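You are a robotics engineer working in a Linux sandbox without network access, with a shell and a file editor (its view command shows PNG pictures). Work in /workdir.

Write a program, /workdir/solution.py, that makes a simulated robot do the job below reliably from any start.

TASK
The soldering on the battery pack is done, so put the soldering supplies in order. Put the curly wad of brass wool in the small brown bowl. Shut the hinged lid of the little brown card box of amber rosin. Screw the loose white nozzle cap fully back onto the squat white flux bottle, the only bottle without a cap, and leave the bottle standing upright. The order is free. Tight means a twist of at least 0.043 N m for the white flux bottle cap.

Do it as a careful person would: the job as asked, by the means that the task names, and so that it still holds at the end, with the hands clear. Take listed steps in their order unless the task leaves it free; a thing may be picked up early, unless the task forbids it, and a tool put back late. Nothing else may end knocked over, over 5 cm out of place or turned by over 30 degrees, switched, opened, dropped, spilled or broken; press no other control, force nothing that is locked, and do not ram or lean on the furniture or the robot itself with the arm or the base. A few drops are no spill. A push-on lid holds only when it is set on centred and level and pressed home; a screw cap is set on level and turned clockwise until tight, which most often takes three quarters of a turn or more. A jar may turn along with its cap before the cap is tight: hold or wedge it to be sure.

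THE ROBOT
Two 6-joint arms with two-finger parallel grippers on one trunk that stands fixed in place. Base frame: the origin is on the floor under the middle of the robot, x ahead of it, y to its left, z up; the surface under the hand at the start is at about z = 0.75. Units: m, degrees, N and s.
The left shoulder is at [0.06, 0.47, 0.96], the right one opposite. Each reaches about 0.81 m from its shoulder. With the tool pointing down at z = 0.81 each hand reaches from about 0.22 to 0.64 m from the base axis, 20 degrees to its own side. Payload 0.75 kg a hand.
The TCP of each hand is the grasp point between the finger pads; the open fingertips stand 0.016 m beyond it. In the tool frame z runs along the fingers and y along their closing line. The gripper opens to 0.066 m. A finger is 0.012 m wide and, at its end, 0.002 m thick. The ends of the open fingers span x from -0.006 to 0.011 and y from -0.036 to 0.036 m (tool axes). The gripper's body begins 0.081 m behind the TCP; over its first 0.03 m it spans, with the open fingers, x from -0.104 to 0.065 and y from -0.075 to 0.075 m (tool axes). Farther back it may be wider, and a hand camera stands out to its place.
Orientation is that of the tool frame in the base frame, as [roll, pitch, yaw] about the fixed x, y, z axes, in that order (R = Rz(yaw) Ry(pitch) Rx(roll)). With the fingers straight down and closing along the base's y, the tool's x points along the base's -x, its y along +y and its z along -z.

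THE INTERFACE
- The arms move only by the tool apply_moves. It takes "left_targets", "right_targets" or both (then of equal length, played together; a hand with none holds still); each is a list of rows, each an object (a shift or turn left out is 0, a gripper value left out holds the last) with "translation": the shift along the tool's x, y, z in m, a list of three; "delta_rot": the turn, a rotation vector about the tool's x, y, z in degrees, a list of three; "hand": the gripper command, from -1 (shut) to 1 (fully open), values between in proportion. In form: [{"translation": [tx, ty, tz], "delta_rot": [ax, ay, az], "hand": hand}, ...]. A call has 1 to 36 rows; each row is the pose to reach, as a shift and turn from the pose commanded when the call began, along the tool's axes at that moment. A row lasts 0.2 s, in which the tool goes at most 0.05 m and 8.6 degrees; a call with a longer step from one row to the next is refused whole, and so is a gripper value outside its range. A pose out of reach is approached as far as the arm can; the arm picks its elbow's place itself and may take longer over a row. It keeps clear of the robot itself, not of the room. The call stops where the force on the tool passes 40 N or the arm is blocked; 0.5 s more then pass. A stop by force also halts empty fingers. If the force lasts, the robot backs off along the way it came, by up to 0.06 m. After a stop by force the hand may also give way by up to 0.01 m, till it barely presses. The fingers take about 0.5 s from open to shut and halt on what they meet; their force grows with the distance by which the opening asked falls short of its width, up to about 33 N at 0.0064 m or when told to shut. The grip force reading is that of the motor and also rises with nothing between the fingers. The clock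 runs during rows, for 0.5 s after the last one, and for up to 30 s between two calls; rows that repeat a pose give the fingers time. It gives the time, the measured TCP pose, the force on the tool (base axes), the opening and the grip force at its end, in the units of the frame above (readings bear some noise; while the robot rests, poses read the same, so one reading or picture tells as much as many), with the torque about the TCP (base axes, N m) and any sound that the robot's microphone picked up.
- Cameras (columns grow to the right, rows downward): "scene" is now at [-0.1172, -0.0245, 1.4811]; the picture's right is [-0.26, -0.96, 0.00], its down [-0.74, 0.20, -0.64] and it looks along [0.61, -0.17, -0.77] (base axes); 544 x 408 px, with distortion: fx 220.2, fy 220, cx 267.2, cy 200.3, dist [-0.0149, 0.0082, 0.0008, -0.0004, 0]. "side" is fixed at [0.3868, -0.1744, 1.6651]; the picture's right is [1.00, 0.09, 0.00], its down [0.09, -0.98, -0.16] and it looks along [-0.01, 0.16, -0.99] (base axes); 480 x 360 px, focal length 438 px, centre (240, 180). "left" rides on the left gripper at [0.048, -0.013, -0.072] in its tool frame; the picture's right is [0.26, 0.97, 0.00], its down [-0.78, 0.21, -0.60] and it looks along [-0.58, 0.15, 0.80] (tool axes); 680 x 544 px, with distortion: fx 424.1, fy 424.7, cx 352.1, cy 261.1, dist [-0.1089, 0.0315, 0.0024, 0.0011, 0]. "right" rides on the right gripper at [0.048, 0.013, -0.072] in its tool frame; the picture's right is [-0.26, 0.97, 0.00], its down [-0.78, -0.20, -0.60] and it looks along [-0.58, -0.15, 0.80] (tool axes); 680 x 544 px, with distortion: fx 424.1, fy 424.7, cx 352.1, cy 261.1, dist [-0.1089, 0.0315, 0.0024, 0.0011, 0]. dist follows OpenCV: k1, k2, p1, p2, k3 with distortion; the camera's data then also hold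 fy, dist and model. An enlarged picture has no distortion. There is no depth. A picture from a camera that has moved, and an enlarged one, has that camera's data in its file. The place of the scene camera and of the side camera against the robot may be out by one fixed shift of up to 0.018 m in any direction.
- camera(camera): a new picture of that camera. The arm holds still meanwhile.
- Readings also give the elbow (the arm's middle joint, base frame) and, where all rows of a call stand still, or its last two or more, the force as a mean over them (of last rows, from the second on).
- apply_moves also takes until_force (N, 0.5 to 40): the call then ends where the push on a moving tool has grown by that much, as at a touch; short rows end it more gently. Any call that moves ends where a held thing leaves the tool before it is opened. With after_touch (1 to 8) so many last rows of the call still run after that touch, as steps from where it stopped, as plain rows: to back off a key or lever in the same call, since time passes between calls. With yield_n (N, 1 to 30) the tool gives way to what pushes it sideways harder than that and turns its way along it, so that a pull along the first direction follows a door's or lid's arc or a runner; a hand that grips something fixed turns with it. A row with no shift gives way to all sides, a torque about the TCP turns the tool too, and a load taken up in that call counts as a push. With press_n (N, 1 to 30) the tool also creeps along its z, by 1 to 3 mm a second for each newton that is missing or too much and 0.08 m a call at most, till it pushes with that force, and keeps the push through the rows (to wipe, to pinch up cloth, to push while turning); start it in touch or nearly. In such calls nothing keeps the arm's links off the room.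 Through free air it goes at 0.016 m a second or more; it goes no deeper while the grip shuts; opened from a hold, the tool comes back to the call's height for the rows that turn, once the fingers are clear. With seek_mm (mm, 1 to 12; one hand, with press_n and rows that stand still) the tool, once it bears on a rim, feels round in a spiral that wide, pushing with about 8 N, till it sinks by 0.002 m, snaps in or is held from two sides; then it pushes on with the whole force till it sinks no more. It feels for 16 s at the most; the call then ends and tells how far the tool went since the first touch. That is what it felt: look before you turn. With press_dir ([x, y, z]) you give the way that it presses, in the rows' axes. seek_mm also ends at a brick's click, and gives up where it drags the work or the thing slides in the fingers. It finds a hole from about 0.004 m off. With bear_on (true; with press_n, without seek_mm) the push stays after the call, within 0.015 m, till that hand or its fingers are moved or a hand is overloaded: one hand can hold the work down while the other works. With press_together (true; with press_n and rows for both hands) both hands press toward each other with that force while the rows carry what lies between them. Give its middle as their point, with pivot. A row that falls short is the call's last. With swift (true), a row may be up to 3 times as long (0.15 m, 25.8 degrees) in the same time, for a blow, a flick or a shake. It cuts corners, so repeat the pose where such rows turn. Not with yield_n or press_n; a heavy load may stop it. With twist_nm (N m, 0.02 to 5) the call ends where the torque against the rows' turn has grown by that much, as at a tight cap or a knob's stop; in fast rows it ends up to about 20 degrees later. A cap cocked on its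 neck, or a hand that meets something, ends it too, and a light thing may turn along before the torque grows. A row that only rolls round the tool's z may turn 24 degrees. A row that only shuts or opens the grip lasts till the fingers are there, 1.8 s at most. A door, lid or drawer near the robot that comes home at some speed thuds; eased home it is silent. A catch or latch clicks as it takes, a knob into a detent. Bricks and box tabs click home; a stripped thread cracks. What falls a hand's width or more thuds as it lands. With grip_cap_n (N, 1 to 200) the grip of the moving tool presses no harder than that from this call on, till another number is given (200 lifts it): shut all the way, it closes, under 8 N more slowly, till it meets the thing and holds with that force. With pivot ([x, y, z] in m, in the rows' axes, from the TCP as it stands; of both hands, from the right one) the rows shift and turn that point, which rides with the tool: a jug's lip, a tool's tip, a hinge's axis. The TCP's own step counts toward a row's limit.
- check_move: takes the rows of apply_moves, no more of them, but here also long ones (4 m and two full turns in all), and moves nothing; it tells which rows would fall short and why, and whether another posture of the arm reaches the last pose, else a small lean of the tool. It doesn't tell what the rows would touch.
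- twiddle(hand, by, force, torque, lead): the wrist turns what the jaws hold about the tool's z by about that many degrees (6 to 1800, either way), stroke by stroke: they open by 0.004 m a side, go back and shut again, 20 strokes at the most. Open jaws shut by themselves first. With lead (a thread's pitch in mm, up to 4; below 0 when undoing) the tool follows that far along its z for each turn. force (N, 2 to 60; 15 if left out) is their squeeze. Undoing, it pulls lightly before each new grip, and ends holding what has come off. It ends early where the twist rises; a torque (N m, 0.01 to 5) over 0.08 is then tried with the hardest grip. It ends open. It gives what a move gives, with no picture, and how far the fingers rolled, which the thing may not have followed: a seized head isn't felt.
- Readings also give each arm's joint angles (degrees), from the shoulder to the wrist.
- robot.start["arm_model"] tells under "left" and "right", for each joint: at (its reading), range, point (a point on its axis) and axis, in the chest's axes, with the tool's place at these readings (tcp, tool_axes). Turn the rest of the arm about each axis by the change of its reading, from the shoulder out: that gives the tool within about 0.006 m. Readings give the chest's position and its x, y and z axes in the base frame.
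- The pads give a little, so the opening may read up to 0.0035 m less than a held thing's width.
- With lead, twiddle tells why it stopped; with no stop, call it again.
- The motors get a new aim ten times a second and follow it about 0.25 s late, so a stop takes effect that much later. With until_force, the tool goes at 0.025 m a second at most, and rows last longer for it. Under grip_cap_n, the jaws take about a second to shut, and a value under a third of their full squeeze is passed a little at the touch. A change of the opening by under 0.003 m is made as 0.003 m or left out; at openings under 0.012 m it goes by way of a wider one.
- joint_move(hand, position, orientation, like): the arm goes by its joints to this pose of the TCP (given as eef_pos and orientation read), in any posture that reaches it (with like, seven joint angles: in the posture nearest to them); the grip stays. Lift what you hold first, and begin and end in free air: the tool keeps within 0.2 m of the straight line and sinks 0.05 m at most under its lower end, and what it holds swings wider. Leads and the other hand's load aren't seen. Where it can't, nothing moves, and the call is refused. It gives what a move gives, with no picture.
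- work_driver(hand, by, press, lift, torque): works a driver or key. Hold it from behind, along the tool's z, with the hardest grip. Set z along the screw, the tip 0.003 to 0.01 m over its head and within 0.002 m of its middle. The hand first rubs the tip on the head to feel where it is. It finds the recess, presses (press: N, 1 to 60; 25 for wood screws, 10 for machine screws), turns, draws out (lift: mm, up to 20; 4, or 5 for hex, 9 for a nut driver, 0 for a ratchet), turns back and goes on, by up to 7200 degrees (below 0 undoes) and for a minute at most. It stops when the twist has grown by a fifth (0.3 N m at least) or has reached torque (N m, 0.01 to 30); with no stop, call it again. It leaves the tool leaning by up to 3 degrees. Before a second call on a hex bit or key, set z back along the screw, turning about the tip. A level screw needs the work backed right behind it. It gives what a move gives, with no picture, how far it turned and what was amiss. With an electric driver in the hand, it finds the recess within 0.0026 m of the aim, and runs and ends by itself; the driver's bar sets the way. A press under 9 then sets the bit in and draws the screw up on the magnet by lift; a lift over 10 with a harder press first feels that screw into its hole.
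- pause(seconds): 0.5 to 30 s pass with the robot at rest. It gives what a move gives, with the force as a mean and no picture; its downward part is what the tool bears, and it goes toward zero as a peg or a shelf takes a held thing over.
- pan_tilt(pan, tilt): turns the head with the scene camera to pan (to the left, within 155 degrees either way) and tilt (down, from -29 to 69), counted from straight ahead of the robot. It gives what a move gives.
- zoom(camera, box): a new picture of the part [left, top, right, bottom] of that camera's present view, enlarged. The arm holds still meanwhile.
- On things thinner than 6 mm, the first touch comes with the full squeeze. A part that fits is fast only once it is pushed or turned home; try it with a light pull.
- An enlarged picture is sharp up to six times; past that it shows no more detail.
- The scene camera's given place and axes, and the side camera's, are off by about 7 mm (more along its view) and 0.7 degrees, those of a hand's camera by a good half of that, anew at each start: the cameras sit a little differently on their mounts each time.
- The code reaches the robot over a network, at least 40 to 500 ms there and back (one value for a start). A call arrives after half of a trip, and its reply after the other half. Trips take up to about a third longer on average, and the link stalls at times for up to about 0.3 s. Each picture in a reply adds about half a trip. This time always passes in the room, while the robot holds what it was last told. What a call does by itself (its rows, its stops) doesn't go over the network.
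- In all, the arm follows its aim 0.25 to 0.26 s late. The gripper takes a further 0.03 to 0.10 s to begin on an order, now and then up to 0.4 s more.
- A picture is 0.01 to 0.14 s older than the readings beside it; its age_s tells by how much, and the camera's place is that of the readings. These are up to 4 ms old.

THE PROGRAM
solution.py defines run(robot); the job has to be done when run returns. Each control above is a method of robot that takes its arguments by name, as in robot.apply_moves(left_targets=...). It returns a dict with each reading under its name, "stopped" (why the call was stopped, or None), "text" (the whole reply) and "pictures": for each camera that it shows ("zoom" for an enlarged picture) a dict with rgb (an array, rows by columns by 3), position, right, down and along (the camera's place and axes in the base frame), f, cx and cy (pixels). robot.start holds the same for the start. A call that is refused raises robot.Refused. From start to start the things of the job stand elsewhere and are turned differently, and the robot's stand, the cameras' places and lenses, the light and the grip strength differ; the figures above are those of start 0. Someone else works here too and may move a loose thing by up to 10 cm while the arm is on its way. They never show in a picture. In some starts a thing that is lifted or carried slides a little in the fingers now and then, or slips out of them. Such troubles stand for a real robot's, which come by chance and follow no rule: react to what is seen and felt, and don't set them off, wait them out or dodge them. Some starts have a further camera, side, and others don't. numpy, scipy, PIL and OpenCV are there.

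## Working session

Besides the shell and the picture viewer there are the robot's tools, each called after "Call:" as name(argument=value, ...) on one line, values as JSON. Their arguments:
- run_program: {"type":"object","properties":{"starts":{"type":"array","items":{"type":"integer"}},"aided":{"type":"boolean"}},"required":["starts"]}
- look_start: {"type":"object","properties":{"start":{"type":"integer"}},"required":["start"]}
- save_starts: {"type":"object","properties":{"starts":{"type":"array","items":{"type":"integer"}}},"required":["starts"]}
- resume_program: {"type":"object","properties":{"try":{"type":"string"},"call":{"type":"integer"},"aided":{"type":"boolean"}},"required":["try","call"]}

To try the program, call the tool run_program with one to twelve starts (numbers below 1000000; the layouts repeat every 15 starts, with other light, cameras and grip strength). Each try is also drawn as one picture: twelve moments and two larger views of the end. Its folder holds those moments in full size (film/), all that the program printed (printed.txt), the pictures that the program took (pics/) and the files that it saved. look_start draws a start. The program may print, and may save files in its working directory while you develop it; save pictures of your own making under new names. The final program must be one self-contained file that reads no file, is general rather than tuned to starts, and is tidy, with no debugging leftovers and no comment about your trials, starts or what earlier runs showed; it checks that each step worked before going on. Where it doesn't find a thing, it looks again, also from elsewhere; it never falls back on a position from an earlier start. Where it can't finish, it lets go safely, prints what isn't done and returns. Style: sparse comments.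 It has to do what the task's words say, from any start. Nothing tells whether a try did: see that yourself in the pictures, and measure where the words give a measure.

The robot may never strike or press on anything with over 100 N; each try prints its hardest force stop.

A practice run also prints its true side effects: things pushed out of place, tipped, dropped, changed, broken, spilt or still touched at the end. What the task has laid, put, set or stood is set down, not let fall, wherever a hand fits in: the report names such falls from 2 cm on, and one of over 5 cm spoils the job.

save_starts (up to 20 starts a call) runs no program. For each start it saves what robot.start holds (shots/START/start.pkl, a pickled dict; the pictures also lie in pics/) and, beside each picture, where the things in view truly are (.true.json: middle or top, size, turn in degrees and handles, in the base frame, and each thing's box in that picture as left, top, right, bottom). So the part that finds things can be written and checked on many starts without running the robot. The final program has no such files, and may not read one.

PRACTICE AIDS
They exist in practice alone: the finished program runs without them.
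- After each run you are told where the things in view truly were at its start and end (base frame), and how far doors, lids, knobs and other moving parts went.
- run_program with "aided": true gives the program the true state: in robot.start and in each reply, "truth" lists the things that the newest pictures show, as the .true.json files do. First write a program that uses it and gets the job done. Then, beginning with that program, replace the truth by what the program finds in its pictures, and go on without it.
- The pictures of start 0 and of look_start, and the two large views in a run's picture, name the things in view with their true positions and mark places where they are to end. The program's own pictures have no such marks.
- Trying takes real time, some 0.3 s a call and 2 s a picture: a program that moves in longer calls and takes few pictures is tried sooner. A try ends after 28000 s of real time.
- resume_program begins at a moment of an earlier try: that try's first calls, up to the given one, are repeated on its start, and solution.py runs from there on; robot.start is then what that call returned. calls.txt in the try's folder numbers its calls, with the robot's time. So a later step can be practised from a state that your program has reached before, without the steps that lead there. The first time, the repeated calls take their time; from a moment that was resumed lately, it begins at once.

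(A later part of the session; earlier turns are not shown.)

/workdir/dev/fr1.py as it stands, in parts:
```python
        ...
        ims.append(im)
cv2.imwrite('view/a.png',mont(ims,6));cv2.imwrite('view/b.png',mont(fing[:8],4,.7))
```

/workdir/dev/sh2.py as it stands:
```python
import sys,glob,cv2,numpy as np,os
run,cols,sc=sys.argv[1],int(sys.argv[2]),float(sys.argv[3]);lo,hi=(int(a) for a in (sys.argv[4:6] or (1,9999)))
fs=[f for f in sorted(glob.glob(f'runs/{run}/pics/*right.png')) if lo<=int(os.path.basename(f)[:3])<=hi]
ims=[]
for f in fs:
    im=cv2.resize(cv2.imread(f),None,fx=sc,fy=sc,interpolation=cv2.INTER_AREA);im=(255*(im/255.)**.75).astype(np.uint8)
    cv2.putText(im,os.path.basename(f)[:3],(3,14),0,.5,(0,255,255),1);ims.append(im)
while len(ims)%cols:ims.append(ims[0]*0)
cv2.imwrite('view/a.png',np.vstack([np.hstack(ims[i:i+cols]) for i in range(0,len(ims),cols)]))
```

Call:
run_program(starts=[284,285,286,287,288,289,290,291,292,293,294,295])

```text
start 284: the program ran to its end; ended at 335 s after 212 calls; force stops 0; side effects: none; picture: runs/055_start284/film.png
truly, at the start (base frame, m): brass wool wad middle [0.51, -0.103, 0.758], turned 13.0 degrees; brown scrap bowl middle [0.549, -0.26, 0.764], turned -4.0 degrees; rosin box lid middle [0.519, 0.07, 0.779], turned to 110.0 degrees (shut 0.0, open 140.0); white flux bottle middle [0.603, -0.043, 0.785], turned 107.0 degrees; white balance wire middle [0.322, 0.115, 0.797]; red balance wire middle [0.331, 0.131, 0.798]; yellow balance wire middle [0.328, 0.14, 0.795]; red power lead middle [0.275, 0.112, 0.79]; bare battery pack middle [0.347, 0.124, 0.773], turned -106.0 degrees; grey power lead middle [0.409, 0.191, 0.779]; solder wire middle [0.463, 0.192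, 0.78]; pink wire offcut middle [0.421, 0.2, 0.751]; tweezers leg middle [0.337, 0.237, 0.754], turned to -0.0 degrees (shut 0.0, open 5.0); steel tweezers middle [0.337, 0.251, 0.754], turned -69.0 degrees; rosin box middle [0.5, 0.07, 0.757], turned -90.0 degrees; solder spool middle [0.475, 0.19, 0.763], turned -90.0 degrees
truly, at the end (base frame, m): brass wool wad middle [0.547, -0.261, 0.764], turned -91.0 degrees; brown scrap bowl middle [0.549, -0.26, 0.764], turned -4.0 degrees; rosin box lid middle [0.497, 0.069, 0.765], turned to -0.0 degrees (shut 0.0, open 140.0); white flux bottle middle [0.475, -0.147, 0.785], turned -51.0 degrees; yellow balance wire middle [0.328, 0.14, 0.795]; red balance wire middle [0.331, 0.131, 0.798]; white balance wire middle [0.322, 0.115, 0.797]; work lamp head middle [0.562, 0.243, 0.919], turned to -0.0 degrees (shut -35.0, open 35.0); red power lead middle [0.275, 0.112, 0.79]; tweezers leg middle [0.337, 0.237, 0.754], turned to -0.0 degrees (shut 0.0, open 5.0); steel tweezers middle [0.337, 0.251, 0.754], turned -69.0 degrees; pliers handle middle [0.374, -0.273, 0.758], turned to 0.0 degrees (shut 0.0, open 32.0); grey power lead middle [0.409, 0.191, 0.779]; combination pliers middle [0.402, -0.251, 0.758], turned -90.0 degrees; white flux bottle cap middle [0.475, -0.147, 0.827], turned -113.0 degrees; bare battery pack middle [0.347, 0.124, 0.773], turned -106.0 degrees
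truly, parts that move: rosin box lid turns from 0 (shut) to 140 (open) degrees: 110 at the start, -0 to 110 on the way, -0 at the end; tweezers leg turns from 0 (shut) to 5 (open) degrees: -0 at the start, -0 to -0 on the way, -0 at the end; work lamp head turns from -35 (shut) to 35 (open) degrees: -0 at the start, -0 to -0 on the way, -0 at the end; iron switch turns from -12 (shut) to 12 (open) degrees: -12 at the start, -12 to -12 on the way, -12 at the end; pliers handle turns from 0 (shut) to 32 (open) degrees: 0 at the start, 0 to 0 on the way, 0 at the end; glue gun trigger turns from 0 (shut) to 20 (open) degrees: -0 at the start, -0 to -0 on the way, -0 at the end

start 285: the program ran to its end; ended at 265 s after 190 calls; force stops 0; side effects: none; picture: runs/055_start285/film.png
truly, at the start (base frame, m): brass wool wad middle [0.479, -0.039, 0.758], turned 97.0 degrees; brown scrap bowl middle [0.516, -0.245, 0.764], turned -114.0 degrees; rosin box lid middle [0.469, 0.07, 0.779], turned to 110.0 degrees (shut 0.0, open 140.0); white flux bottle middle [0.567, -0.031, 0.785], turned 132.0 degrees; red balance wire middle [0.281, 0.131, 0.798]; white balance wire middle [0.272, 0.115, 0.797]; yellow balance wire middle [0.278, 0.14, 0.795]; work lamp head middle [0.512, 0.243, 0.919], turned to -0.0 degrees (shut -35.0, open 35.0); grey power lead middle [0.359, 0.191, 0.779]; bare battery pack middle [0.297, 0.124, 0.773], turned -106.0 degrees; red power lead middle [0.225, 0.112, 0.79]; solder wire middle [0.413, 0.192, 0.78]; iron switch middle [0.304, -0.115, 0.773], turned to -12.0 degrees (shut -12.0, open 12.0); solder spool middle [0.425, 0.19, 0.763], turned -90.0 degrees; pink wire offcut middle [0.371, 0.2, 0.751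]; soldering iron middle [0.328, -0.067, 0.76], turned -118.0 degrees
truly, at the end (base frame, m): brass wool wad middle [0.517, -0.248, 0.773], turned 84.0 degrees; brown scrap bowl middle [0.518, -0.244, 0.764], turned -114.0 degrees; rosin box lid middle [0.447, 0.07, 0.765], turned to -0.0 degrees (shut 0.0, open 140.0); white flux bottle middle [0.432, -0.122, 0.785], turned 16.0 degrees; work lamp head middle [0.512, 0.243, 0.919], turned to -0.0 degrees (shut -35.0, open 35.0); red balance wire middle [0.281, 0.131, 0.798]; yellow balance wire middle [0.278, 0.14, 0.795]; white balance wire middle [0.272, 0.115, 0.797]; pliers handle middle [0.324, -0.273, 0.758], turned to 0.0 degrees (shut 0.0, open 32.0); grey power lead middle [0.359, 0.191, 0.779]; combination pliers middle [0.352, -0.251, 0.758], turned -90.0 degrees; tweezers leg middle [0.287, 0.237, 0.754], turned to -0.0 degrees (shut 0.0, open 5.0); steel tweezers middle [0.287, 0.251, 0.754], turned -69.0 degrees; white flux bottle cap middle [0.432, -0.122, 0.827], turned -118.0 degrees; red power lead middle [0.225, 0.112, 0.79]; iron switch middle [0.304, -0.115, 0.773], turned to -12.0 degrees (shut -12.0, open 12.0)
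truly, parts that move: rosin box lid turns from 0 (shut) to 140 (open) degrees: 110 at the start, -0 to 110 on the way, -0 at the end; work lamp head turns from -35 (shut) to 35 (open) degrees: -0 at the start, -0 to -0 on the way, -0 at the end; iron switch turns from -12 (shut) to 12 (open) degrees: -12 at the start, -12 to -12 on the way, -12 at the end; pliers handle turns from 0 (shut) to 32 (open) degrees: 0 at the start, 0 to 0 on the way, 0 at the end; tweezers leg turns from 0 (shut) to 5 (open) degrees: -0 at the start, -0 to -0 on the way, -0 at the end; glue gun trigger turns from 0 (shut) to 20 (open) degrees: -0 at the start, -0 to -0 on the way, -0 at the end

start 286: the program ran to its end; ended at 346 s after 211 calls; force stops 0; side effects: none; picture: runs/055_start286/film.png
truly, at the start (base frame, m): brass wool wad middle [0.482, -0.034, 0.758], turned 9.0 degrees; brown scrap bowl middle [0.54, -0.311, 0.764], turned 156.0 degrees; rosin box lid middle [0.469, 0.07, 0.779], turned to 110.0 degrees (shut 0.0, open 140.0); white flux bottle middle [0.555, -0.043, 0.785], turned 172.0 degrees; red balance wire middle [0.281, 0.131, 0.798]; work lamp head middle [0.512, 0.243, 0.919], turned to -0.0 degrees (shut -35.0, open 35.0); white balance wire middle [0.272, 0.115, 0.797]; yellow balance wire middle [0.278, 0.14, 0.795]; grey power lead middle [0.359, 0.191, 0.779]; bare battery pack middle [0.297, 0.124, 0.773], turned -106.0 degrees; red power lead middle [0.225, 0.112, 0.79]; solder wire middle [0.413, 0.192, 0.78]; iron switch middle [0.304, -0.115, 0.773], turned to -12.0 degrees (shut -12.0, open 12.0); soldering iron middle [0.328, -0.067, 0.76], turned -118.0 degrees; solder spool middle [0.425, 0.19, 0.763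], turned -90.0 degrees; pink wire offcut middle [0.371, 0.2, 0.751]
truly, at the end (base frame, m): brass wool wad middle [0.54, -0.306, 0.773], turned -13.0 degrees; brown scrap bowl middle [0.539, -0.308, 0.764], turned 155.0 degrees; rosin box lid middle [0.446, 0.069, 0.765], turned to -0.0 degrees (shut 0.0, open 140.0); white flux bottle middle [0.441, -0.14, 0.785], turned 72.0 degrees; work lamp head middle [0.512, 0.243, 0.919], turned to -0.0 degrees (shut -35.0, open 35.0); red balance wire middle [0.281, 0.131, 0.798]; yellow balance wire middle [0.278, 0.14, 0.795]; white balance wire middle [0.272, 0.115, 0.797]; grey power lead middle [0.359, 0.191, 0.779]; pliers handle middle [0.324, -0.273, 0.758], turned to 0.0 degrees (shut 0.0, open 32.0); tweezers leg middle [0.287, 0.237, 0.754], turned to -0.0 degrees (shut 0.0, open 5.0); steel tweezers middle [0.287, 0.251, 0.754], turned -69.0 degrees; combination pliers middle [0.352, -0.251, 0.758], turned -90.0 degrees; red power lead middle [0.225, 0.112, 0.79]; white flux bottle cap middle [0.441, -0.14, 0.827], turned -126.0 degrees; solder wire middle [0.413, 0.192, 0.78]
truly, parts that move: rosin box lid turns from 0 (shut) to 140 (open) degrees: 110 at the start, -0 to 110 on the way, -0 at the end; work lamp head turns from -35 (shut) to 35 (open) degrees: -0 at the start, -0 to -0 on the way, -0 at the end; iron switch turns from -12 (shut) to 12 (open) degrees: -12 at the start, -12 to -12 on the way, -12 at the end; pliers handle turns from 0 (shut) to 32 (open) degrees: 0 at the start, 0 to 0 on the way, 0 at the end; tweezers leg turns from 0 (shut) to 5 (open) degrees: -0 at the start, -0 to -0 on the way, -0 at the end; glue gun trigger turns from 0 (shut) to 20 (open) degrees: -0 at the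 start, -0 to -0 on the way, -0 at the end

start 287: the program ran to its end; ended at 299 s after 196 calls; force stops 0; side effects: none; picture: runs/055_start287/film.png
truly, at the start (base frame, m): brass wool wad middle [0.434, -0.117, 0.758], turned -90.0 degrees; brown scrap bowl middle [0.527, -0.325, 0.764], turned 69.0 degrees; rosin box lid middle [0.469, 0.02, 0.779], turned to 110.0 degrees (shut 0.0, open 140.0); white flux bottle middle [0.516, -0.092, 0.785], turned 15.0 degrees; red balance wire middle [0.281, 0.081, 0.798]; white balance wire middle [0.272, 0.065, 0.797]; yellow balance wire middle [0.278, 0.09, 0.795]; bare battery pack middle [0.297, 0.074, 0.773], turned -106.0 degrees; work lamp head middle [0.512, 0.193, 0.919], turned to -0.0 degrees (shut -35.0, open 35.0); grey power lead middle [0.359, 0.141, 0.779]; red power lead middle [0.225, 0.062, 0.79]; solder wire middle [0.413, 0.142, 0.78]; solder spool middle [0.425, 0.14, 0.763], turned -90.0 degrees; rosin box middle [0.45, 0.02, 0.757], turned -90.0 degrees; pink wire offcut middle [0.371, 0.15, 0.751]; steel tweezers middle [0.287, 0.201, 0.754], turned -69.0 degrees
truly, at the end (base frame, m): brass wool wad middle [0.531, -0.324, 0.771], turned -113.0 degrees; brown scrap bowl middle [0.53, -0.325, 0.764], turned 69.0 degrees; rosin box lid middle [0.448, 0.02, 0.765], turned to -0.0 degrees (shut 0.0, open 140.0); white flux bottle middle [0.439, -0.119, 0.785], turned -174.0 degrees; work lamp head middle [0.512, 0.193, 0.919], turned to -0.0 degrees (shut -35.0, open 35.0); iron switch middle [0.304, -0.165, 0.773], turned to -12.0 degrees (shut -12.0, open 12.0); test bulb middle [0.471, 0.454, 0.876], turned -88.0 degrees; combination pliers middle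 [0.352, -0.301, 0.758], turned -90.0 degrees; direct socket middle [0.414, 0.382, 0.805], turned -88.0 degrees; pliers handle middle [0.324, -0.323, 0.758], turned to 0.0 degrees (shut 0.0, open 32.0); yellow balance wire middle [0.278, 0.09, 0.795]; red balance wire middle [0.281, 0.081, 0.798]; steel tweezers middle [0.287, 0.201, 0.754], turned -69.0 degrees; tweezers leg middle [0.287, 0.187, 0.754], turned to -0.0 degrees (shut 0.0, open 5.0); grey power lead middle [0.359, 0.141, 0.779]; white flux bottle cap middle [0.439, -0.119, 0.827], turned 164.0 degrees
truly, parts that move: rosin box lid turns from 0 (shut) to 140 (open) degrees: 110 at the start, -0 to 110 on the way, -0 at the end; work lamp head turns from -35 (shut) to 35 (open) degrees: -0 at the start, -0 to -0 on the way, -0 at the end; iron switch turns from -12 (shut) to 12 (open) degrees: -12 at the start, -12 to -12 on the way, -12 at the end; pliers handle turns from 0 (shut) to 32 (open) degrees: 0 at the start, 0 to 0 on the way, 0 at the end; tweezers leg turns from 0 (shut) to 5 (open) degrees: -0 at the start, -0 to -0 on the way, -0 at the end; glue gun trigger turns from 0 (shut) to 20 (open) degrees: -0 at the start, -0 to -0 on the way, -0 at the end

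start 288: the program ran to its end; ended at 339 s after 211 calls; force stops 0; side effects: none; picture: runs/055_start288/film.png
truly, at the start (base frame, m): brass wool wad middle [0.469, -0.04, 0.758], turned -77.0 degrees; brown scrap bowl middle [0.565, -0.246, 0.764], turned -45.0 degrees; rosin box lid middle [0.469, 0.07, 0.779], turned to 110.0 degrees (shut 0.0, open 140.0); white flux bottle middle [0.557, -0.043, 0.785], turned 173.0 degrees; red balance wire middle [0.281, 0.131, 0.798]; white balance wire middle [0.272, 0.115, 0.797]; yellow balance wire middle [0.278, 0.14, 0.795]; bare battery pack middle [0.297, 0.124, 0.773], turned -106.0 degrees; grey power lead middle [0.359, 0.191, 0.779]; solder wire middle [0.413, 0.192, 0.78]; work lamp head middle [0.512, 0.243, 0.919], turned to -0.0 degrees (shut -35.0, open 35.0); rosin box middle [0.45, 0.07, 0.757], turned -90.0 degrees; solder spool middle [0.425, 0.19, 0.763], turned -90.0 degrees; pink wire offcut middle [0.371, 0.2, 0.751]; combination pliers middle [0.352, -0.251, 0.758], turned -90.0 degrees; pliers handle middle [0.324, -0.273, 0.758], turned to 0.0 degrees (shut 0.0, open 32.0)
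truly, at the end (base frame, m): brass wool wad middle [0.566, -0.244, 0.771], turned -94.0 degrees; brown scrap bowl middle [0.565, -0.246, 0.764], turned -45.0 degrees; rosin box lid middle [0.447, 0.069, 0.765], turned to -0.0 degrees (shut 0.0, open 140.0); white flux bottle middle [0.435, -0.127, 0.785], turned 43.0 degrees; work lamp head middle [0.512, 0.243, 0.919], turned to -0.0 degrees (shut -35.0, open 35.0); red balance wire middle [0.281, 0.131, 0.798]; yellow balance wire middle [0.278, 0.14, 0.795]; white balance wire middle [0.272, 0.115, 0.797]; grey power lead middle [0.359, 0.191, 0.779]; pliers handle middle [0.324, -0.273, 0.758], turned to 0.0 degrees (shut 0.0, open 32.0); combination pliers middle [0.352, -0.251, 0.758], turned -90.0 degrees; tweezers leg middle [0.287, 0.237, 0.754], turned to -0.0 degrees (shut 0.0, open 5.0); steel tweezers middle [0.287, 0.251, 0.754], turned -69.0 degrees; white flux bottle cap middle [0.435, -0.127, 0.827], turned -108.0 degrees; solder wire middle [0.413, 0.192, 0.78]; bare battery pack middle [0.297, 0.124, 0.773], turned -106.0 degrees
truly, parts that move: rosin box lid turns from 0 (shut) to 140 (open) degrees: 110 at the start, -0 to 110 on the way, -0 at the end; work lamp head turns from -35 (shut) to 35 (open) degrees: -0 at the start, -0 to -0 on the way, -0 at the end; pliers handle turns from 0 (shut) to 32 (open) degrees: 0 at the start, 0 to 0 on the way, 0 at the end; iron switch turns from -12 (shut) to 12 (open) degrees: -12 at the start, -12 to -12 on the way, -12 at the end; tweezers leg turns from 0 (shut) to 5 (open) degrees: -0 at the start, -0 to -0 on the way, -0 at the end; glue gun trigger turns from 0 (shut) to 20 (open) degrees: -0 at the start, -0 to -0 on the way, -0 at the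 end

start 289: the program ran to its end; ended at 259 s after 184 calls; force stops 0; side effects: none; picture: runs/055_start289/film.png
truly, at the start (base frame, m): brass wool wad middle [0.443, -0.08, 0.758], turned -76.0 degrees; brown scrap bowl middle [0.564, -0.208, 0.764], turned -129.0 degrees; rosin box lid middle [0.469, 0.07, 0.779], turned to 110.0 degrees (shut 0.0, open 140.0); white flux bottle middle [0.543, -0.048, 0.785], turned 159.0 degrees; work lamp head middle [0.512, 0.244, 0.919], turned to -0.0 degrees (shut -35.0, open 35.0); grey power lead middle [0.359, 0.191, 0.779]; solder wire middle [0.413, 0.192, 0.78]; red balance wire middle [0.281, 0.131, 0.798]; yellow balance wire middle [0.278, 0.14, 0.795]; white balance wire middle [0.272, 0.115, 0.797]; solder spool middle [0.425, 0.19, 0.763], turned -90.0 degrees; bare battery pack middle [0.297, 0.124, 0.773], turned -106.0 degrees; pink wire offcut middle [0.371, 0.2, 0.751]; battery case lid middle [0.402, 0.272, 0.765], turned 88.0 degrees; steel tweezers middle [0.287, 0.251, 0.754], turned -69.0 degrees; red power lead middle [0.225, 0.112, 0.79]
truly, at the end (base frame, m): brass wool wad middle [0.568, -0.206, 0.773], turned -88.0 degrees; brown scrap bowl middle [0.566, -0.206, 0.764], turned -129.0 degrees; rosin box lid middle [0.447, 0.069, 0.765], turned to -0.0 degrees (shut 0.0, open 140.0); white flux bottle middle [0.44, -0.131, 0.785], turned 45.0 degrees; work lamp head middle [0.512, 0.244, 0.919], turned to -0.0 degrees (shut -35.0, open 35.0); pliers handle middle [0.325, -0.273, 0.758], turned to 0.0 degrees (shut 0.0, open 32.0); combination pliers middle [0.352, -0.251, 0.758], turned -90.0 degrees; grey power lead middle [0.359, 0.191, 0.779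]; white flux bottle cap middle [0.44, -0.131, 0.827], turned -173.0 degrees; tweezers leg middle [0.287, 0.237, 0.754], turned to -0.0 degrees (shut 0.0, open 5.0); steel tweezers middle [0.287, 0.251, 0.754], turned -69.0 degrees; red power lead middle [0.225, 0.112, 0.79]; iron switch middle [0.304, -0.115, 0.773], turned to -12.0 degrees (shut -12.0, open 12.0); solder wire middle [0.413, 0.192, 0.78]; bare battery pack middle [0.297, 0.124, 0.773], turned -106.0 degrees; direct socket middle [0.414, 0.432, 0.805], turned -88.0 degrees
truly, parts that move: rosin box lid turns from 0 (shut) to 140 (open) degrees: 110 at the start, -0 to 110 on the way, -0 at the end; work lamp head turns from -35 (shut) to 35 (open) degrees: -0 at the start, -0 to -0 on the way, -0 at the end; iron switch turns from -12 (shut) to 12 (open) degrees: -12 at the start, -12 to -12 on the way, -12 at the end; tweezers leg turns from 0 (shut) to 5 (open) degrees: -0 at the start, -0 to -0 on the way, -0 at the end; pliers handle turns from 0 (shut) to 32 (open) degrees: 0 at the start, 0 to 0 on the way, 0 at the end; glue gun trigger turns from 0 (shut) to 20 (open) degrees: -0 at the start, -0 to -0 on the way, -0 at the end

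start 290: the program ran to its end; ended at 306 s after 195 calls; force stops 0; side effects: none; picture: runs/055_start290/film.png
truly, at the start (base frame, m): brass wool wad middle [0.445, -0.048, 0.758], turned -156.0 degrees; brown scrap bowl middle [0.568, -0.283, 0.764], turned -91.0 degrees; rosin box lid middle [0.469, 0.07, 0.779], turned to 110.0 degrees (shut 0.0, open 140.0); white flux bottle middle [0.527, -0.054, 0.785], turned 88.0 degrees; red balance wire middle [0.281, 0.131, 0.798]; white balance wire middle [0.272, 0.115, 0.797]; yellow balance wire middle [0.278, 0.14, 0.795]; work lamp head middle [0.512, 0.243, 0.919], turned to -0.0 degrees (shut -35.0, open 35.0); bare battery pack middle [0.297, 0.124, 0.773], turned -106.0 degrees; grey power lead middle [0.359, 0.191, 0.779]; solder wire middle [0.413, 0.192, 0.78]; solder spool middle [0.425, 0.19, 0.763], turned -90.0 degrees; rosin box middle [0.45, 0.07, 0.757], turned -90.0 degrees; pink wire offcut middle [0.371, 0.2, 0.751]; steel tweezers middle [0.287, 0.251, 0.754], turned -69.0 degrees; tweezers leg middle [0.287, 0.237, 0.754], turned to -0.0 degrees (shut 0.0, open 5.0)
truly, at the end (base frame, m): brass wool wad middle [0.573, -0.286, 0.773], turned -174.0 degrees; brown scrap bowl middle [0.57, -0.286, 0.764], turned -90.0 degrees; rosin box lid middle [0.447, 0.069, 0.765], turned to -0.0 degrees (shut 0.0, open 140.0); white flux bottle middle [0.434, -0.133, 0.785], turned -36.0 degrees; work lamp head middle [0.512, 0.243, 0.919], turned to -0.0 degrees (shut -35.0, open 35.0); yellow balance wire middle [0.278, 0.14, 0.795]; red balance wire middle [0.281, 0.131, 0.798]; white balance wire middle [0.272, 0.115, 0.797]; grey power lead middle [0.359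, 0.191, 0.779]; pliers handle middle [0.324, -0.273, 0.758], turned to 0.0 degrees (shut 0.0, open 32.0); tweezers leg middle [0.287, 0.237, 0.754], turned to -0.0 degrees (shut 0.0, open 5.0); steel tweezers middle [0.287, 0.251, 0.754], turned -69.0 degrees; combination pliers middle [0.352, -0.251, 0.758], turned -90.0 degrees; white flux bottle cap middle [0.434, -0.133, 0.827], turned -140.0 degrees; solder wire middle [0.413, 0.192, 0.78]; direct socket middle [0.414, 0.432, 0.805], turned -88.0 degrees
truly, parts that move: rosin box lid turns from 0 (shut) to 140 (open) degrees: 110 at the start, -0 to 110 on the way, -0 at the end; work lamp head turns from -35 (shut) to 35 (open) degrees: -0 at the start, -0 to -0 on the way, -0 at the end; tweezers leg turns from 0 (shut) to 5 (open) degrees: -0 at the start, -0 to -0 on the way, -0 at the end; iron switch turns from -12 (shut) to 12 (open) degrees: -12 at the start, -12 to -12 on the way, -12 at the end; pliers handle turns from 0 (shut) to 32 (open) degrees: 0 at the start, 0 to 0 on the way, 0 at the end; glue gun trigger turns from 0 (shut) to 20 (open) degrees: -0 at the start, -0 to -0 on the way, -0 at the end

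start 291: the program ran to its end; ended at 311 s after 216 calls; force stops 0; side effects: none; picture: runs/055_start291/film.png
truly, at the start (base frame, m): brass wool wad middle [0.518, -0.029, 0.758], turned -110.0 degrees; brown scrap bowl middle [0.563, -0.26, 0.764], turned 160.0 degrees; rosin box lid middle [0.519, 0.07, 0.779], turned to 110.0 degrees (shut 0.0, open 140.0); white flux bottle middle [0.603, -0.054, 0.785], turned 94.0 degrees; red balance wire middle [0.331, 0.131, 0.798]; yellow balance wire middle [0.328, 0.14, 0.795]; white balance wire middle [0.322, 0.115, 0.797]; grey power lead middle [0.409, 0.191, 0.779]; bare battery pack middle [0.347, 0.124, 0.773], turned -106.0 degrees; work lamp head middle [0.562, 0.243, 0.919], turned to -0.0 degrees (shut -35.0, open 35.0); solder wire middle [0.463, 0.192, 0.78]; red power lead middle [0.275, 0.112, 0.79]; solder spool middle [0.475, 0.19, 0.763], turned -90.0 degrees; pink wire offcut middle [0.421, 0.2, 0.751]; rosin box middle [0.5, 0.07, 0.757], turned -90.0 degrees; steel tweezers middle [0.337, 0.251, 0.754], turned -69.0 degrees
truly, at the end (base frame, m): brass wool wad middle [0.569, -0.262, 0.772], turned -120.0 degrees; brown scrap bowl middle [0.566, -0.26, 0.764], turned 159.0 degrees; rosin box lid middle [0.497, 0.069, 0.765], turned to -0.0 degrees (shut 0.0, open 140.0); white flux bottle middle [0.455, -0.142, 0.785], turned -26.0 degrees; yellow balance wire middle [0.328, 0.14, 0.795]; red balance wire middle [0.331, 0.131, 0.798]; white balance wire middle [0.322, 0.115, 0.797]; work lamp head middle [0.562, 0.243, 0.919], turned to -0.0 degrees (shut -35.0, open 35.0); red power lead middle [0.275, 0.112, 0.79]; white flux bottle cap middle [0.455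, -0.142, 0.827], turned -128.0 degrees; pliers handle middle [0.374, -0.273, 0.758], turned to 0.0 degrees (shut 0.0, open 32.0); tweezers leg middle [0.337, 0.237, 0.754], turned to -0.0 degrees (shut 0.0, open 5.0); steel tweezers middle [0.337, 0.251, 0.754], turned -69.0 degrees; combination pliers middle [0.402, -0.251, 0.758], turned -90.0 degrees; grey power lead middle [0.409, 0.191, 0.779]; iron switch middle [0.354, -0.115, 0.773], turned to -12.0 degrees (shut -12.0, open 12.0)
truly, parts that move: rosin box lid turns from 0 (shut) to 140 (open) degrees: 110 at the start, -0 to 110 on the way, -0 at the end; work lamp head turns from -35 (shut) to 35 (open) degrees: -0 at the start, -0 to -0 on the way, -0 at the end; tweezers leg turns from 0 (shut) to 5 (open) degrees: -0 at the start, -0 to -0 on the way, -0 at the end; pliers handle turns from 0 (shut) to 32 (open) degrees: 0 at the start, 0 to 0 on the way, 0 at the end; iron switch turns from -12 (shut) to 12 (open) degrees: -12 at the start, -12 to -12 on the way, -12 at the end; glue gun trigger turns from 0 (shut) to 20 (open) degrees: -0 at the start, -0 to -0 on the way, -0 at the end

start 292: the program ran to its end; ended at 284 s after 196 calls; force stops 0; side effects: none; picture: runs/055_start292/film.png
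truly, at the start (base frame, m): brass wool wad middle [0.444, -0.084, 0.758], turned -108.0 degrees; brown scrap bowl middle [0.504, -0.295, 0.764], turned 176.0 degrees; rosin box lid middle [0.469, 0.07, 0.779], turned to 110.0 degrees (shut 0.0, open 140.0); white flux bottle middle [0.542, -0.06, 0.785], turned -68.0 degrees; red balance wire middle [0.281, 0.131, 0.798]; white balance wire middle [0.272, 0.115, 0.797]; yellow balance wire middle [0.278, 0.14, 0.795]; bare battery pack middle [0.297, 0.124, 0.773], turned -106.0 degrees; grey power lead middle [0.359, 0.191, 0.779]; solder wire middle [0.413, 0.192, 0.78]; work lamp head middle [0.512, 0.243, 0.919], turned to -0.0 degrees (shut -35.0, open 35.0); rosin box middle [0.45, 0.07, 0.757], turned -90.0 degrees; solder spool middle [0.425, 0.19, 0.763], turned -90.0 degrees; pink wire offcut middle [0.371, 0.2, 0.751]; tweezers leg middle [0.287, 0.237, 0.754], turned to -0.0 degrees (shut 0.0, open 5.0); steel tweezers middle [0.287, 0.251, 0.754], turned -69.0 degrees
truly, at the end (base frame, m): brass wool wad middle [0.508, -0.293, 0.771], turned -142.0 degrees; brown scrap bowl middle [0.505, -0.295, 0.764], turned 176.0 degrees; rosin box lid middle [0.448, 0.071, 0.765], turned to -0.0 degrees (shut 0.0, open 140.0); white flux bottle middle [0.447, -0.13, 0.785], turned 134.0 degrees; work lamp head middle [0.512, 0.243, 0.919], turned to -0.0 degrees (shut -35.0, open 35.0); yellow balance wire middle [0.278, 0.14, 0.795]; red balance wire middle [0.281, 0.131, 0.798]; pliers handle middle [0.324, -0.273, 0.758], turned to 0.0 degrees (shut 0.0, open 32.0); white balance wire middle [0.272, 0.115, 0.797]; combination pliers middle [0.352, -0.251, 0.758], turned -90.0 degrees; grey power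 lead middle [0.359, 0.191, 0.779]; tweezers leg middle [0.287, 0.237, 0.754], turned to -0.0 degrees (shut 0.0, open 5.0); steel tweezers middle [0.287, 0.251, 0.754], turned -69.0 degrees; white flux bottle cap middle [0.447, -0.13, 0.827], turned 174.0 degrees; iron switch middle [0.304, -0.115, 0.773], turned to -12.0 degrees (shut -12.0, open 12.0); solder wire middle [0.413, 0.192, 0.78]
truly, parts that move: rosin box lid turns from 0 (shut) to 140 (open) degrees: 110 at the start, -0 to 110 on the way, -0 at the end; work lamp head turns from -35 (shut) to 35 (open) degrees: -0 at the start, -0 to -0 on the way, -0 at the end; tweezers leg turns from 0 (shut) to 5 (open) degrees: -0 at the start, -0 to -0 on the way, -0 at the end; iron switch turns from -12 (shut) to 12 (open) degrees: -12 at the start, -12 to -12 on the way, -12 at the end; pliers handle turns from 0 (shut) to 32 (open) degrees: 0 at the start, 0 to 0 on the way, 0 at the end; glue gun trigger turns from 0 (shut) to 20 (open) degrees: -0 at the start, -0 to -0 on the way, -0 at the end

start 293: the program ran to its end; ended at 288 s after 193 calls; force stops 0; side effects: none; picture: runs/055_start293/film.png
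truly, at the start (base frame, m): brass wool wad middle [0.477, -0.113, 0.758], turned 171.0 degrees; brown scrap bowl middle [0.537, -0.269, 0.764], turned -55.0 degrees; rosin box lid middle [0.469, 0.07, 0.779], turned to 110.0 degrees (shut 0.0, open 140.0); white flux bottle middle [0.524, -0.025, 0.785], turned 163.0 degrees; red balance wire middle [0.281, 0.131, 0.798]; white balance wire middle [0.272, 0.115, 0.797]; yellow balance wire middle [0.278, 0.14, 0.795]; work lamp head middle [0.512, 0.243, 0.919], turned to -0.0 degrees (shut -35.0, open 35.0); bare battery pack middle [0.297, 0.124, 0.773], turned -106.0 degrees; grey power lead middle [0.359, 0.191, 0.779]; red power lead middle [0.225, 0.112, 0.79]; solder wire middle [0.413, 0.192, 0.78]; solder spool middle [0.425, 0.19, 0.763], turned -90.0 degrees; pink wire offcut middle [0.371, 0.2, 0.751]; rosin box middle [0.45, 0.07, 0.757], turned -90.0 degrees; tweezers leg middle [0.287, 0.237, 0.754], turned to -0.0 degrees (shut 0.0, open 5.0)
truly, at the end (base frame, m): brass wool wad middle [0.544, -0.27, 0.771], turned 137.0 degrees; brown scrap bowl middle [0.538, -0.269, 0.764], turned -55.0 degrees; rosin box lid middle [0.447, 0.069, 0.765], turned to -0.0 degrees (shut 0.0, open 140.0); white flux bottle middle [0.418, -0.107, 0.785], turned -47.0 degrees; work lamp head middle [0.512, 0.243, 0.919], turned to -0.0 degrees (shut -35.0, open 35.0); red balance wire middle [0.281, 0.131, 0.798]; yellow balance wire middle [0.278, 0.14, 0.795]; white balance wire middle [0.272, 0.115, 0.797]; pliers handle middle [0.324, -0.273, 0.758], turned to 0.0 degrees (shut 0.0, open 32.0); grey power lead middle [0.359, 0.191, 0.779]; combination pliers middle [0.352, -0.251, 0.758], turned -90.0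 degrees; tweezers leg middle [0.287, 0.237, 0.754], turned to -0.0 degrees (shut 0.0, open 5.0); steel tweezers middle [0.287, 0.251, 0.754], turned -69.0 degrees; red power lead middle [0.225, 0.112, 0.79]; white flux bottle cap middle [0.418, -0.107, 0.827], turned 167.0 degrees; solder wire middle [0.413, 0.192, 0.78]
truly, parts that move: rosin box lid turns from 0 (shut) to 140 (open) degrees: 110 at the start, -0 to 110 on the way, -0 at the end; work lamp head turns from -35 (shut) to 35 (open) degrees: -0 at the start, -0 to -0 on the way, -0 at the end; tweezers leg turns from 0 (shut) to 5 (open) degrees: -0 at the start, -0 to -0 on the way, -0 at the end; iron switch turns from -12 (shut) to 12 (open) degrees: -12 at the start, -12 to -12 on the way, -12 at the end; pliers handle turns from 0 (shut) to 32 (open) degrees: 0 at the start, 0 to 0 on the way, 0 at the end; glue gun trigger turns from 0 (shut) to 20 (open) degrees: -0 at the start, -0 to -0 on the way, -0 at the end

start 294: the program ran to its end; ended at 308 s after 196 calls; force stops 0; side effects: none; picture: runs/055_start294/film.png
truly, at the start (base frame, m): brass wool wad middle [0.493, -0.053, 0.758], turned -61.0 degrees; brown scrap bowl middle [0.613, -0.234, 0.764], turned -13.0 degrees; rosin box lid middle [0.519, 0.07, 0.779], turned to 110.0 degrees (shut 0.0, open 140.0); white flux bottle middle [0.576, -0.028, 0.785], turned -95.0 degrees; white balance wire middle [0.322, 0.115, 0.797]; red balance wire middle [0.331, 0.131, 0.798]; yellow balance wire middle [0.328, 0.14, 0.795]; red power lead middle [0.275, 0.112, 0.79]; bare battery pack middle [0.347, 0.124, 0.773], turned -106.0 degrees; grey power lead middle [0.409, 0.191, 0.779]; solder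 wire middle [0.463, 0.192, 0.78]; pink wire offcut middle [0.421, 0.2, 0.751]; tweezers leg middle [0.337, 0.237, 0.754], turned to -0.0 degrees (shut 0.0, open 5.0); steel tweezers middle [0.337, 0.251, 0.754], turned -69.0 degrees; solder spool middle [0.475, 0.19, 0.763], turned -90.0 degrees; rosin box middle [0.5, 0.07, 0.757], turned -90.0 degrees
truly, at the end (base frame, m): brass wool wad middle [0.616, -0.227, 0.77], turned -117.0 degrees; brown scrap bowl middle [0.616, -0.233, 0.764], turned -13.0 degrees; rosin box lid middle [0.497, 0.069, 0.765], turned to -0.0 degrees (shut 0.0, open 140.0); white flux bottle middle [0.451, -0.143, 0.785], turned -132.0 degrees; yellow balance wire middle [0.328, 0.14, 0.795]; red balance wire middle [0.331, 0.131, 0.798]; white balance wire middle [0.322, 0.115, 0.797]; work lamp head middle [0.562, 0.243, 0.919], turned to -0.0 degrees (shut -35.0, open 35.0); red power lead middle [0.275, 0.112, 0.79]; white flux bottle cap middle [0.451, -0.143, 0.827], turned -41.0 degrees; pliers handle middle [0.374, -0.273, 0.758], turned to 0.0 degrees (shut 0.0, open 32.0); tweezers leg middle [0.337, 0.237, 0.754], turned to -0.0 degrees (shut 0.0, open 5.0); steel tweezers middle [0.337, 0.251, 0.754], turned -69.0 degrees; combination pliers middle [0.402, -0.251, 0.758], turned -90.0 degrees; grey power lead middle [0.409, 0.191, 0.779]; iron switch middle [0.354, -0.115, 0.773], turned to -12.0 degrees (shut -12.0, open 12.0)
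truly, parts that move: rosin box lid turns from 0 (shut) to 140 (open) degrees: 110 at the start, -0 to 110 on the way, -0 at the end; tweezers leg turns from 0 (shut) to 5 (open) degrees: -0 at the start, -0 to -0 on the way, -0 at the end; work lamp head turns from -35 (shut) to 35 (open) degrees: -0 at the start, -0 to -0 on the way, -0 at the end; iron switch turns from -12 (shut) to 12 (open) degrees: -12 at the start, -12 to -12 on the way, -12 at the end; pliers handle turns from 0 (shut) to 32 (open) degrees: 0 at the start, 0 to 0 on the way, 0 at the end; glue gun trigger turns from 0 (shut) to 20 (open) degrees: -0 at the start, -0 to -0 on the way, -0 at the end

start 295: the program ran to its end; ended at 303 s after 196 calls; force stops 0; side effects: none; picture: runs/055_start295/film.png
truly, at the start (base frame, m): brass wool wad middle [0.476, 0.005, 0.758], turned 93.0 degrees; brown scrap bowl middle [0.51, -0.202, 0.764], turned -75.0 degrees; rosin box lid middle [0.469, 0.12, 0.779], turned to 110.0 degrees (shut 0.0, open 140.0); white flux bottle middle [0.567, 0.015, 0.785], turned -143.0 degrees; iron switch middle [0.304, -0.065, 0.773], turned to -12.0 degrees (shut -12.0, open 12.0); soldering iron middle [0.328, -0.017, 0.76], turned -118.0 degrees; combination pliers middle [0.352, -0.201, 0.758], turned -90.0 degrees; pliers handle middle [0.325, -0.223, 0.758], turned to 0.0 degrees (shut 0.0, open 32.0); work lamp head middle [0.512, 0.294, 0.919], turned to -0.0 degrees (shut -35.0, open 35.0); red balance wire middle [0.281, 0.181, 0.798]; white balance wire middle [0.272, 0.165, 0.797]; yellow balance wire middle [0.278, 0.19, 0.795]; red power lead middle [0.225, 0.162, 0.79]; bare battery pack middle [0.297, 0.174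, 0.773], turned -106.0 degrees; grey power lead middle [0.359, 0.241, 0.779]; white flux bottle cap middle [0.54, -0.065, 0.768], turned -90.0 degrees
truly, at the end (base frame, m): brass wool wad middle [0.514, -0.206, 0.771], turned 79.0 degrees; brown scrap bowl middle [0.511, -0.202, 0.764], turned -75.0 degrees; rosin box lid middle [0.448, 0.12, 0.765], turned to -0.0 degrees (shut 0.0, open 140.0); white flux bottle middle [0.426, -0.111, 0.785], turned 66.0 degrees; work lamp head middle [0.512, 0.294, 0.919], turned to -0.0 degrees (shut -35.0, open 35.0); red balance wire middle [0.281, 0.181, 0.798]; yellow balance wire middle [0.278, 0.19, 0.795]; white balance wire middle [0.272, 0.165, 0.797]; red power lead middle [0.225, 0.162, 0.79]; grey power lead middle [0.359, 0.241, 0.779]; bare battery pack middle [0.297, 0.174, 0.773], turned -106.0 degrees; tweezers leg middle [0.287, 0.287, 0.754], turned to -0.0 degrees (shut 0.0, open 5.0); steel tweezers middle [0.287, 0.301, 0.754], turned -69.0 degrees; pliers handle middle [0.325, -0.223, 0.758], turned to 0.0 degrees (shut 0.0, open 32.0); solder wire middle [0.413, 0.242, 0.78]; combination pliers middle [0.352, -0.201, 0.758], turned -90.0 degrees
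truly, parts that move: rosin box lid turns from 0 (shut) to 140 (open) degrees: 110 at the start, -0 to 110 on the way, -0 at the end; iron switch turns from -12 (shut) to 12 (open) degrees: -12 at the start, -12 to -12 on the way, -12 at the end; pliers handle turns from 0 (shut) to 32 (open) degrees: 0 at the start, 0 to 0 on the way, 0 at the end; work lamp head turns from -35 (shut) to 35 (open) degrees: -0 at the start, -0 to -0 on the way, -0 at the end; tweezers leg turns from 0 (shut) to 5 (open) degrees: -0 at the start, -0 to -0 on the way, -0 at the end; glue gun trigger turns from 0 (shut) to 20 (open) degrees: -0 at the start, -0 to -0 on the way, -0 at the end; power strip switch turns from -12 (shut) to 12 (open) degrees: 12 at the start, 12 to 12 on the way, 12 at the end
```

```bash
cd /workdir; cat runs/055_*/printed.txt; python3 - <<'E'
import cv2,glob,numpy as np,subprocess
ims=[]
for d in sorted(glob.glob('runs/055_*')):
    fs=sorted(glob.glob(d+'/pics/*right*.png'));print(d,len(fs))
    im=cv2.imread(fs[-1])[70:370,220:480].copy();cv2.putText(im,d[-3:],(5,25),0,.8,(0,255,0),2);ims.append(im)
cv2.imwrite('view/b.png',np.vstack([np.hstack(ims[i:i+6]) for i in range(0,12,6)]))
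o=[]
for d in sorted(glob.glob('runs/055_*')):
  if len(glob.glob(d+'/pics/*right*.png'))>41:
    subprocess.run(f'python3 dev/sh2.py {d[5:]} 14 0.19 30 400',shell=True);im=cv2.imread('view/a.png');im[-3:]=(0,0,255);cv2.putText(im,d[-3:],(45,20),0,.7,(0,255,0),2);o.append(im)
cv2.imwrite('view/a.png',np.vstack(o))
E
```

```text
runs/055_start284 42
runs/055_start285 41
runs/055_start286 43
runs/055_start287 40
runs/055_start288 44
runs/055_start289 40
runs/055_start290 42
runs/055_start291 47
runs/055_start292 40
runs/055_start293 40
runs/055_start294 39
runs/055_start295 42
```

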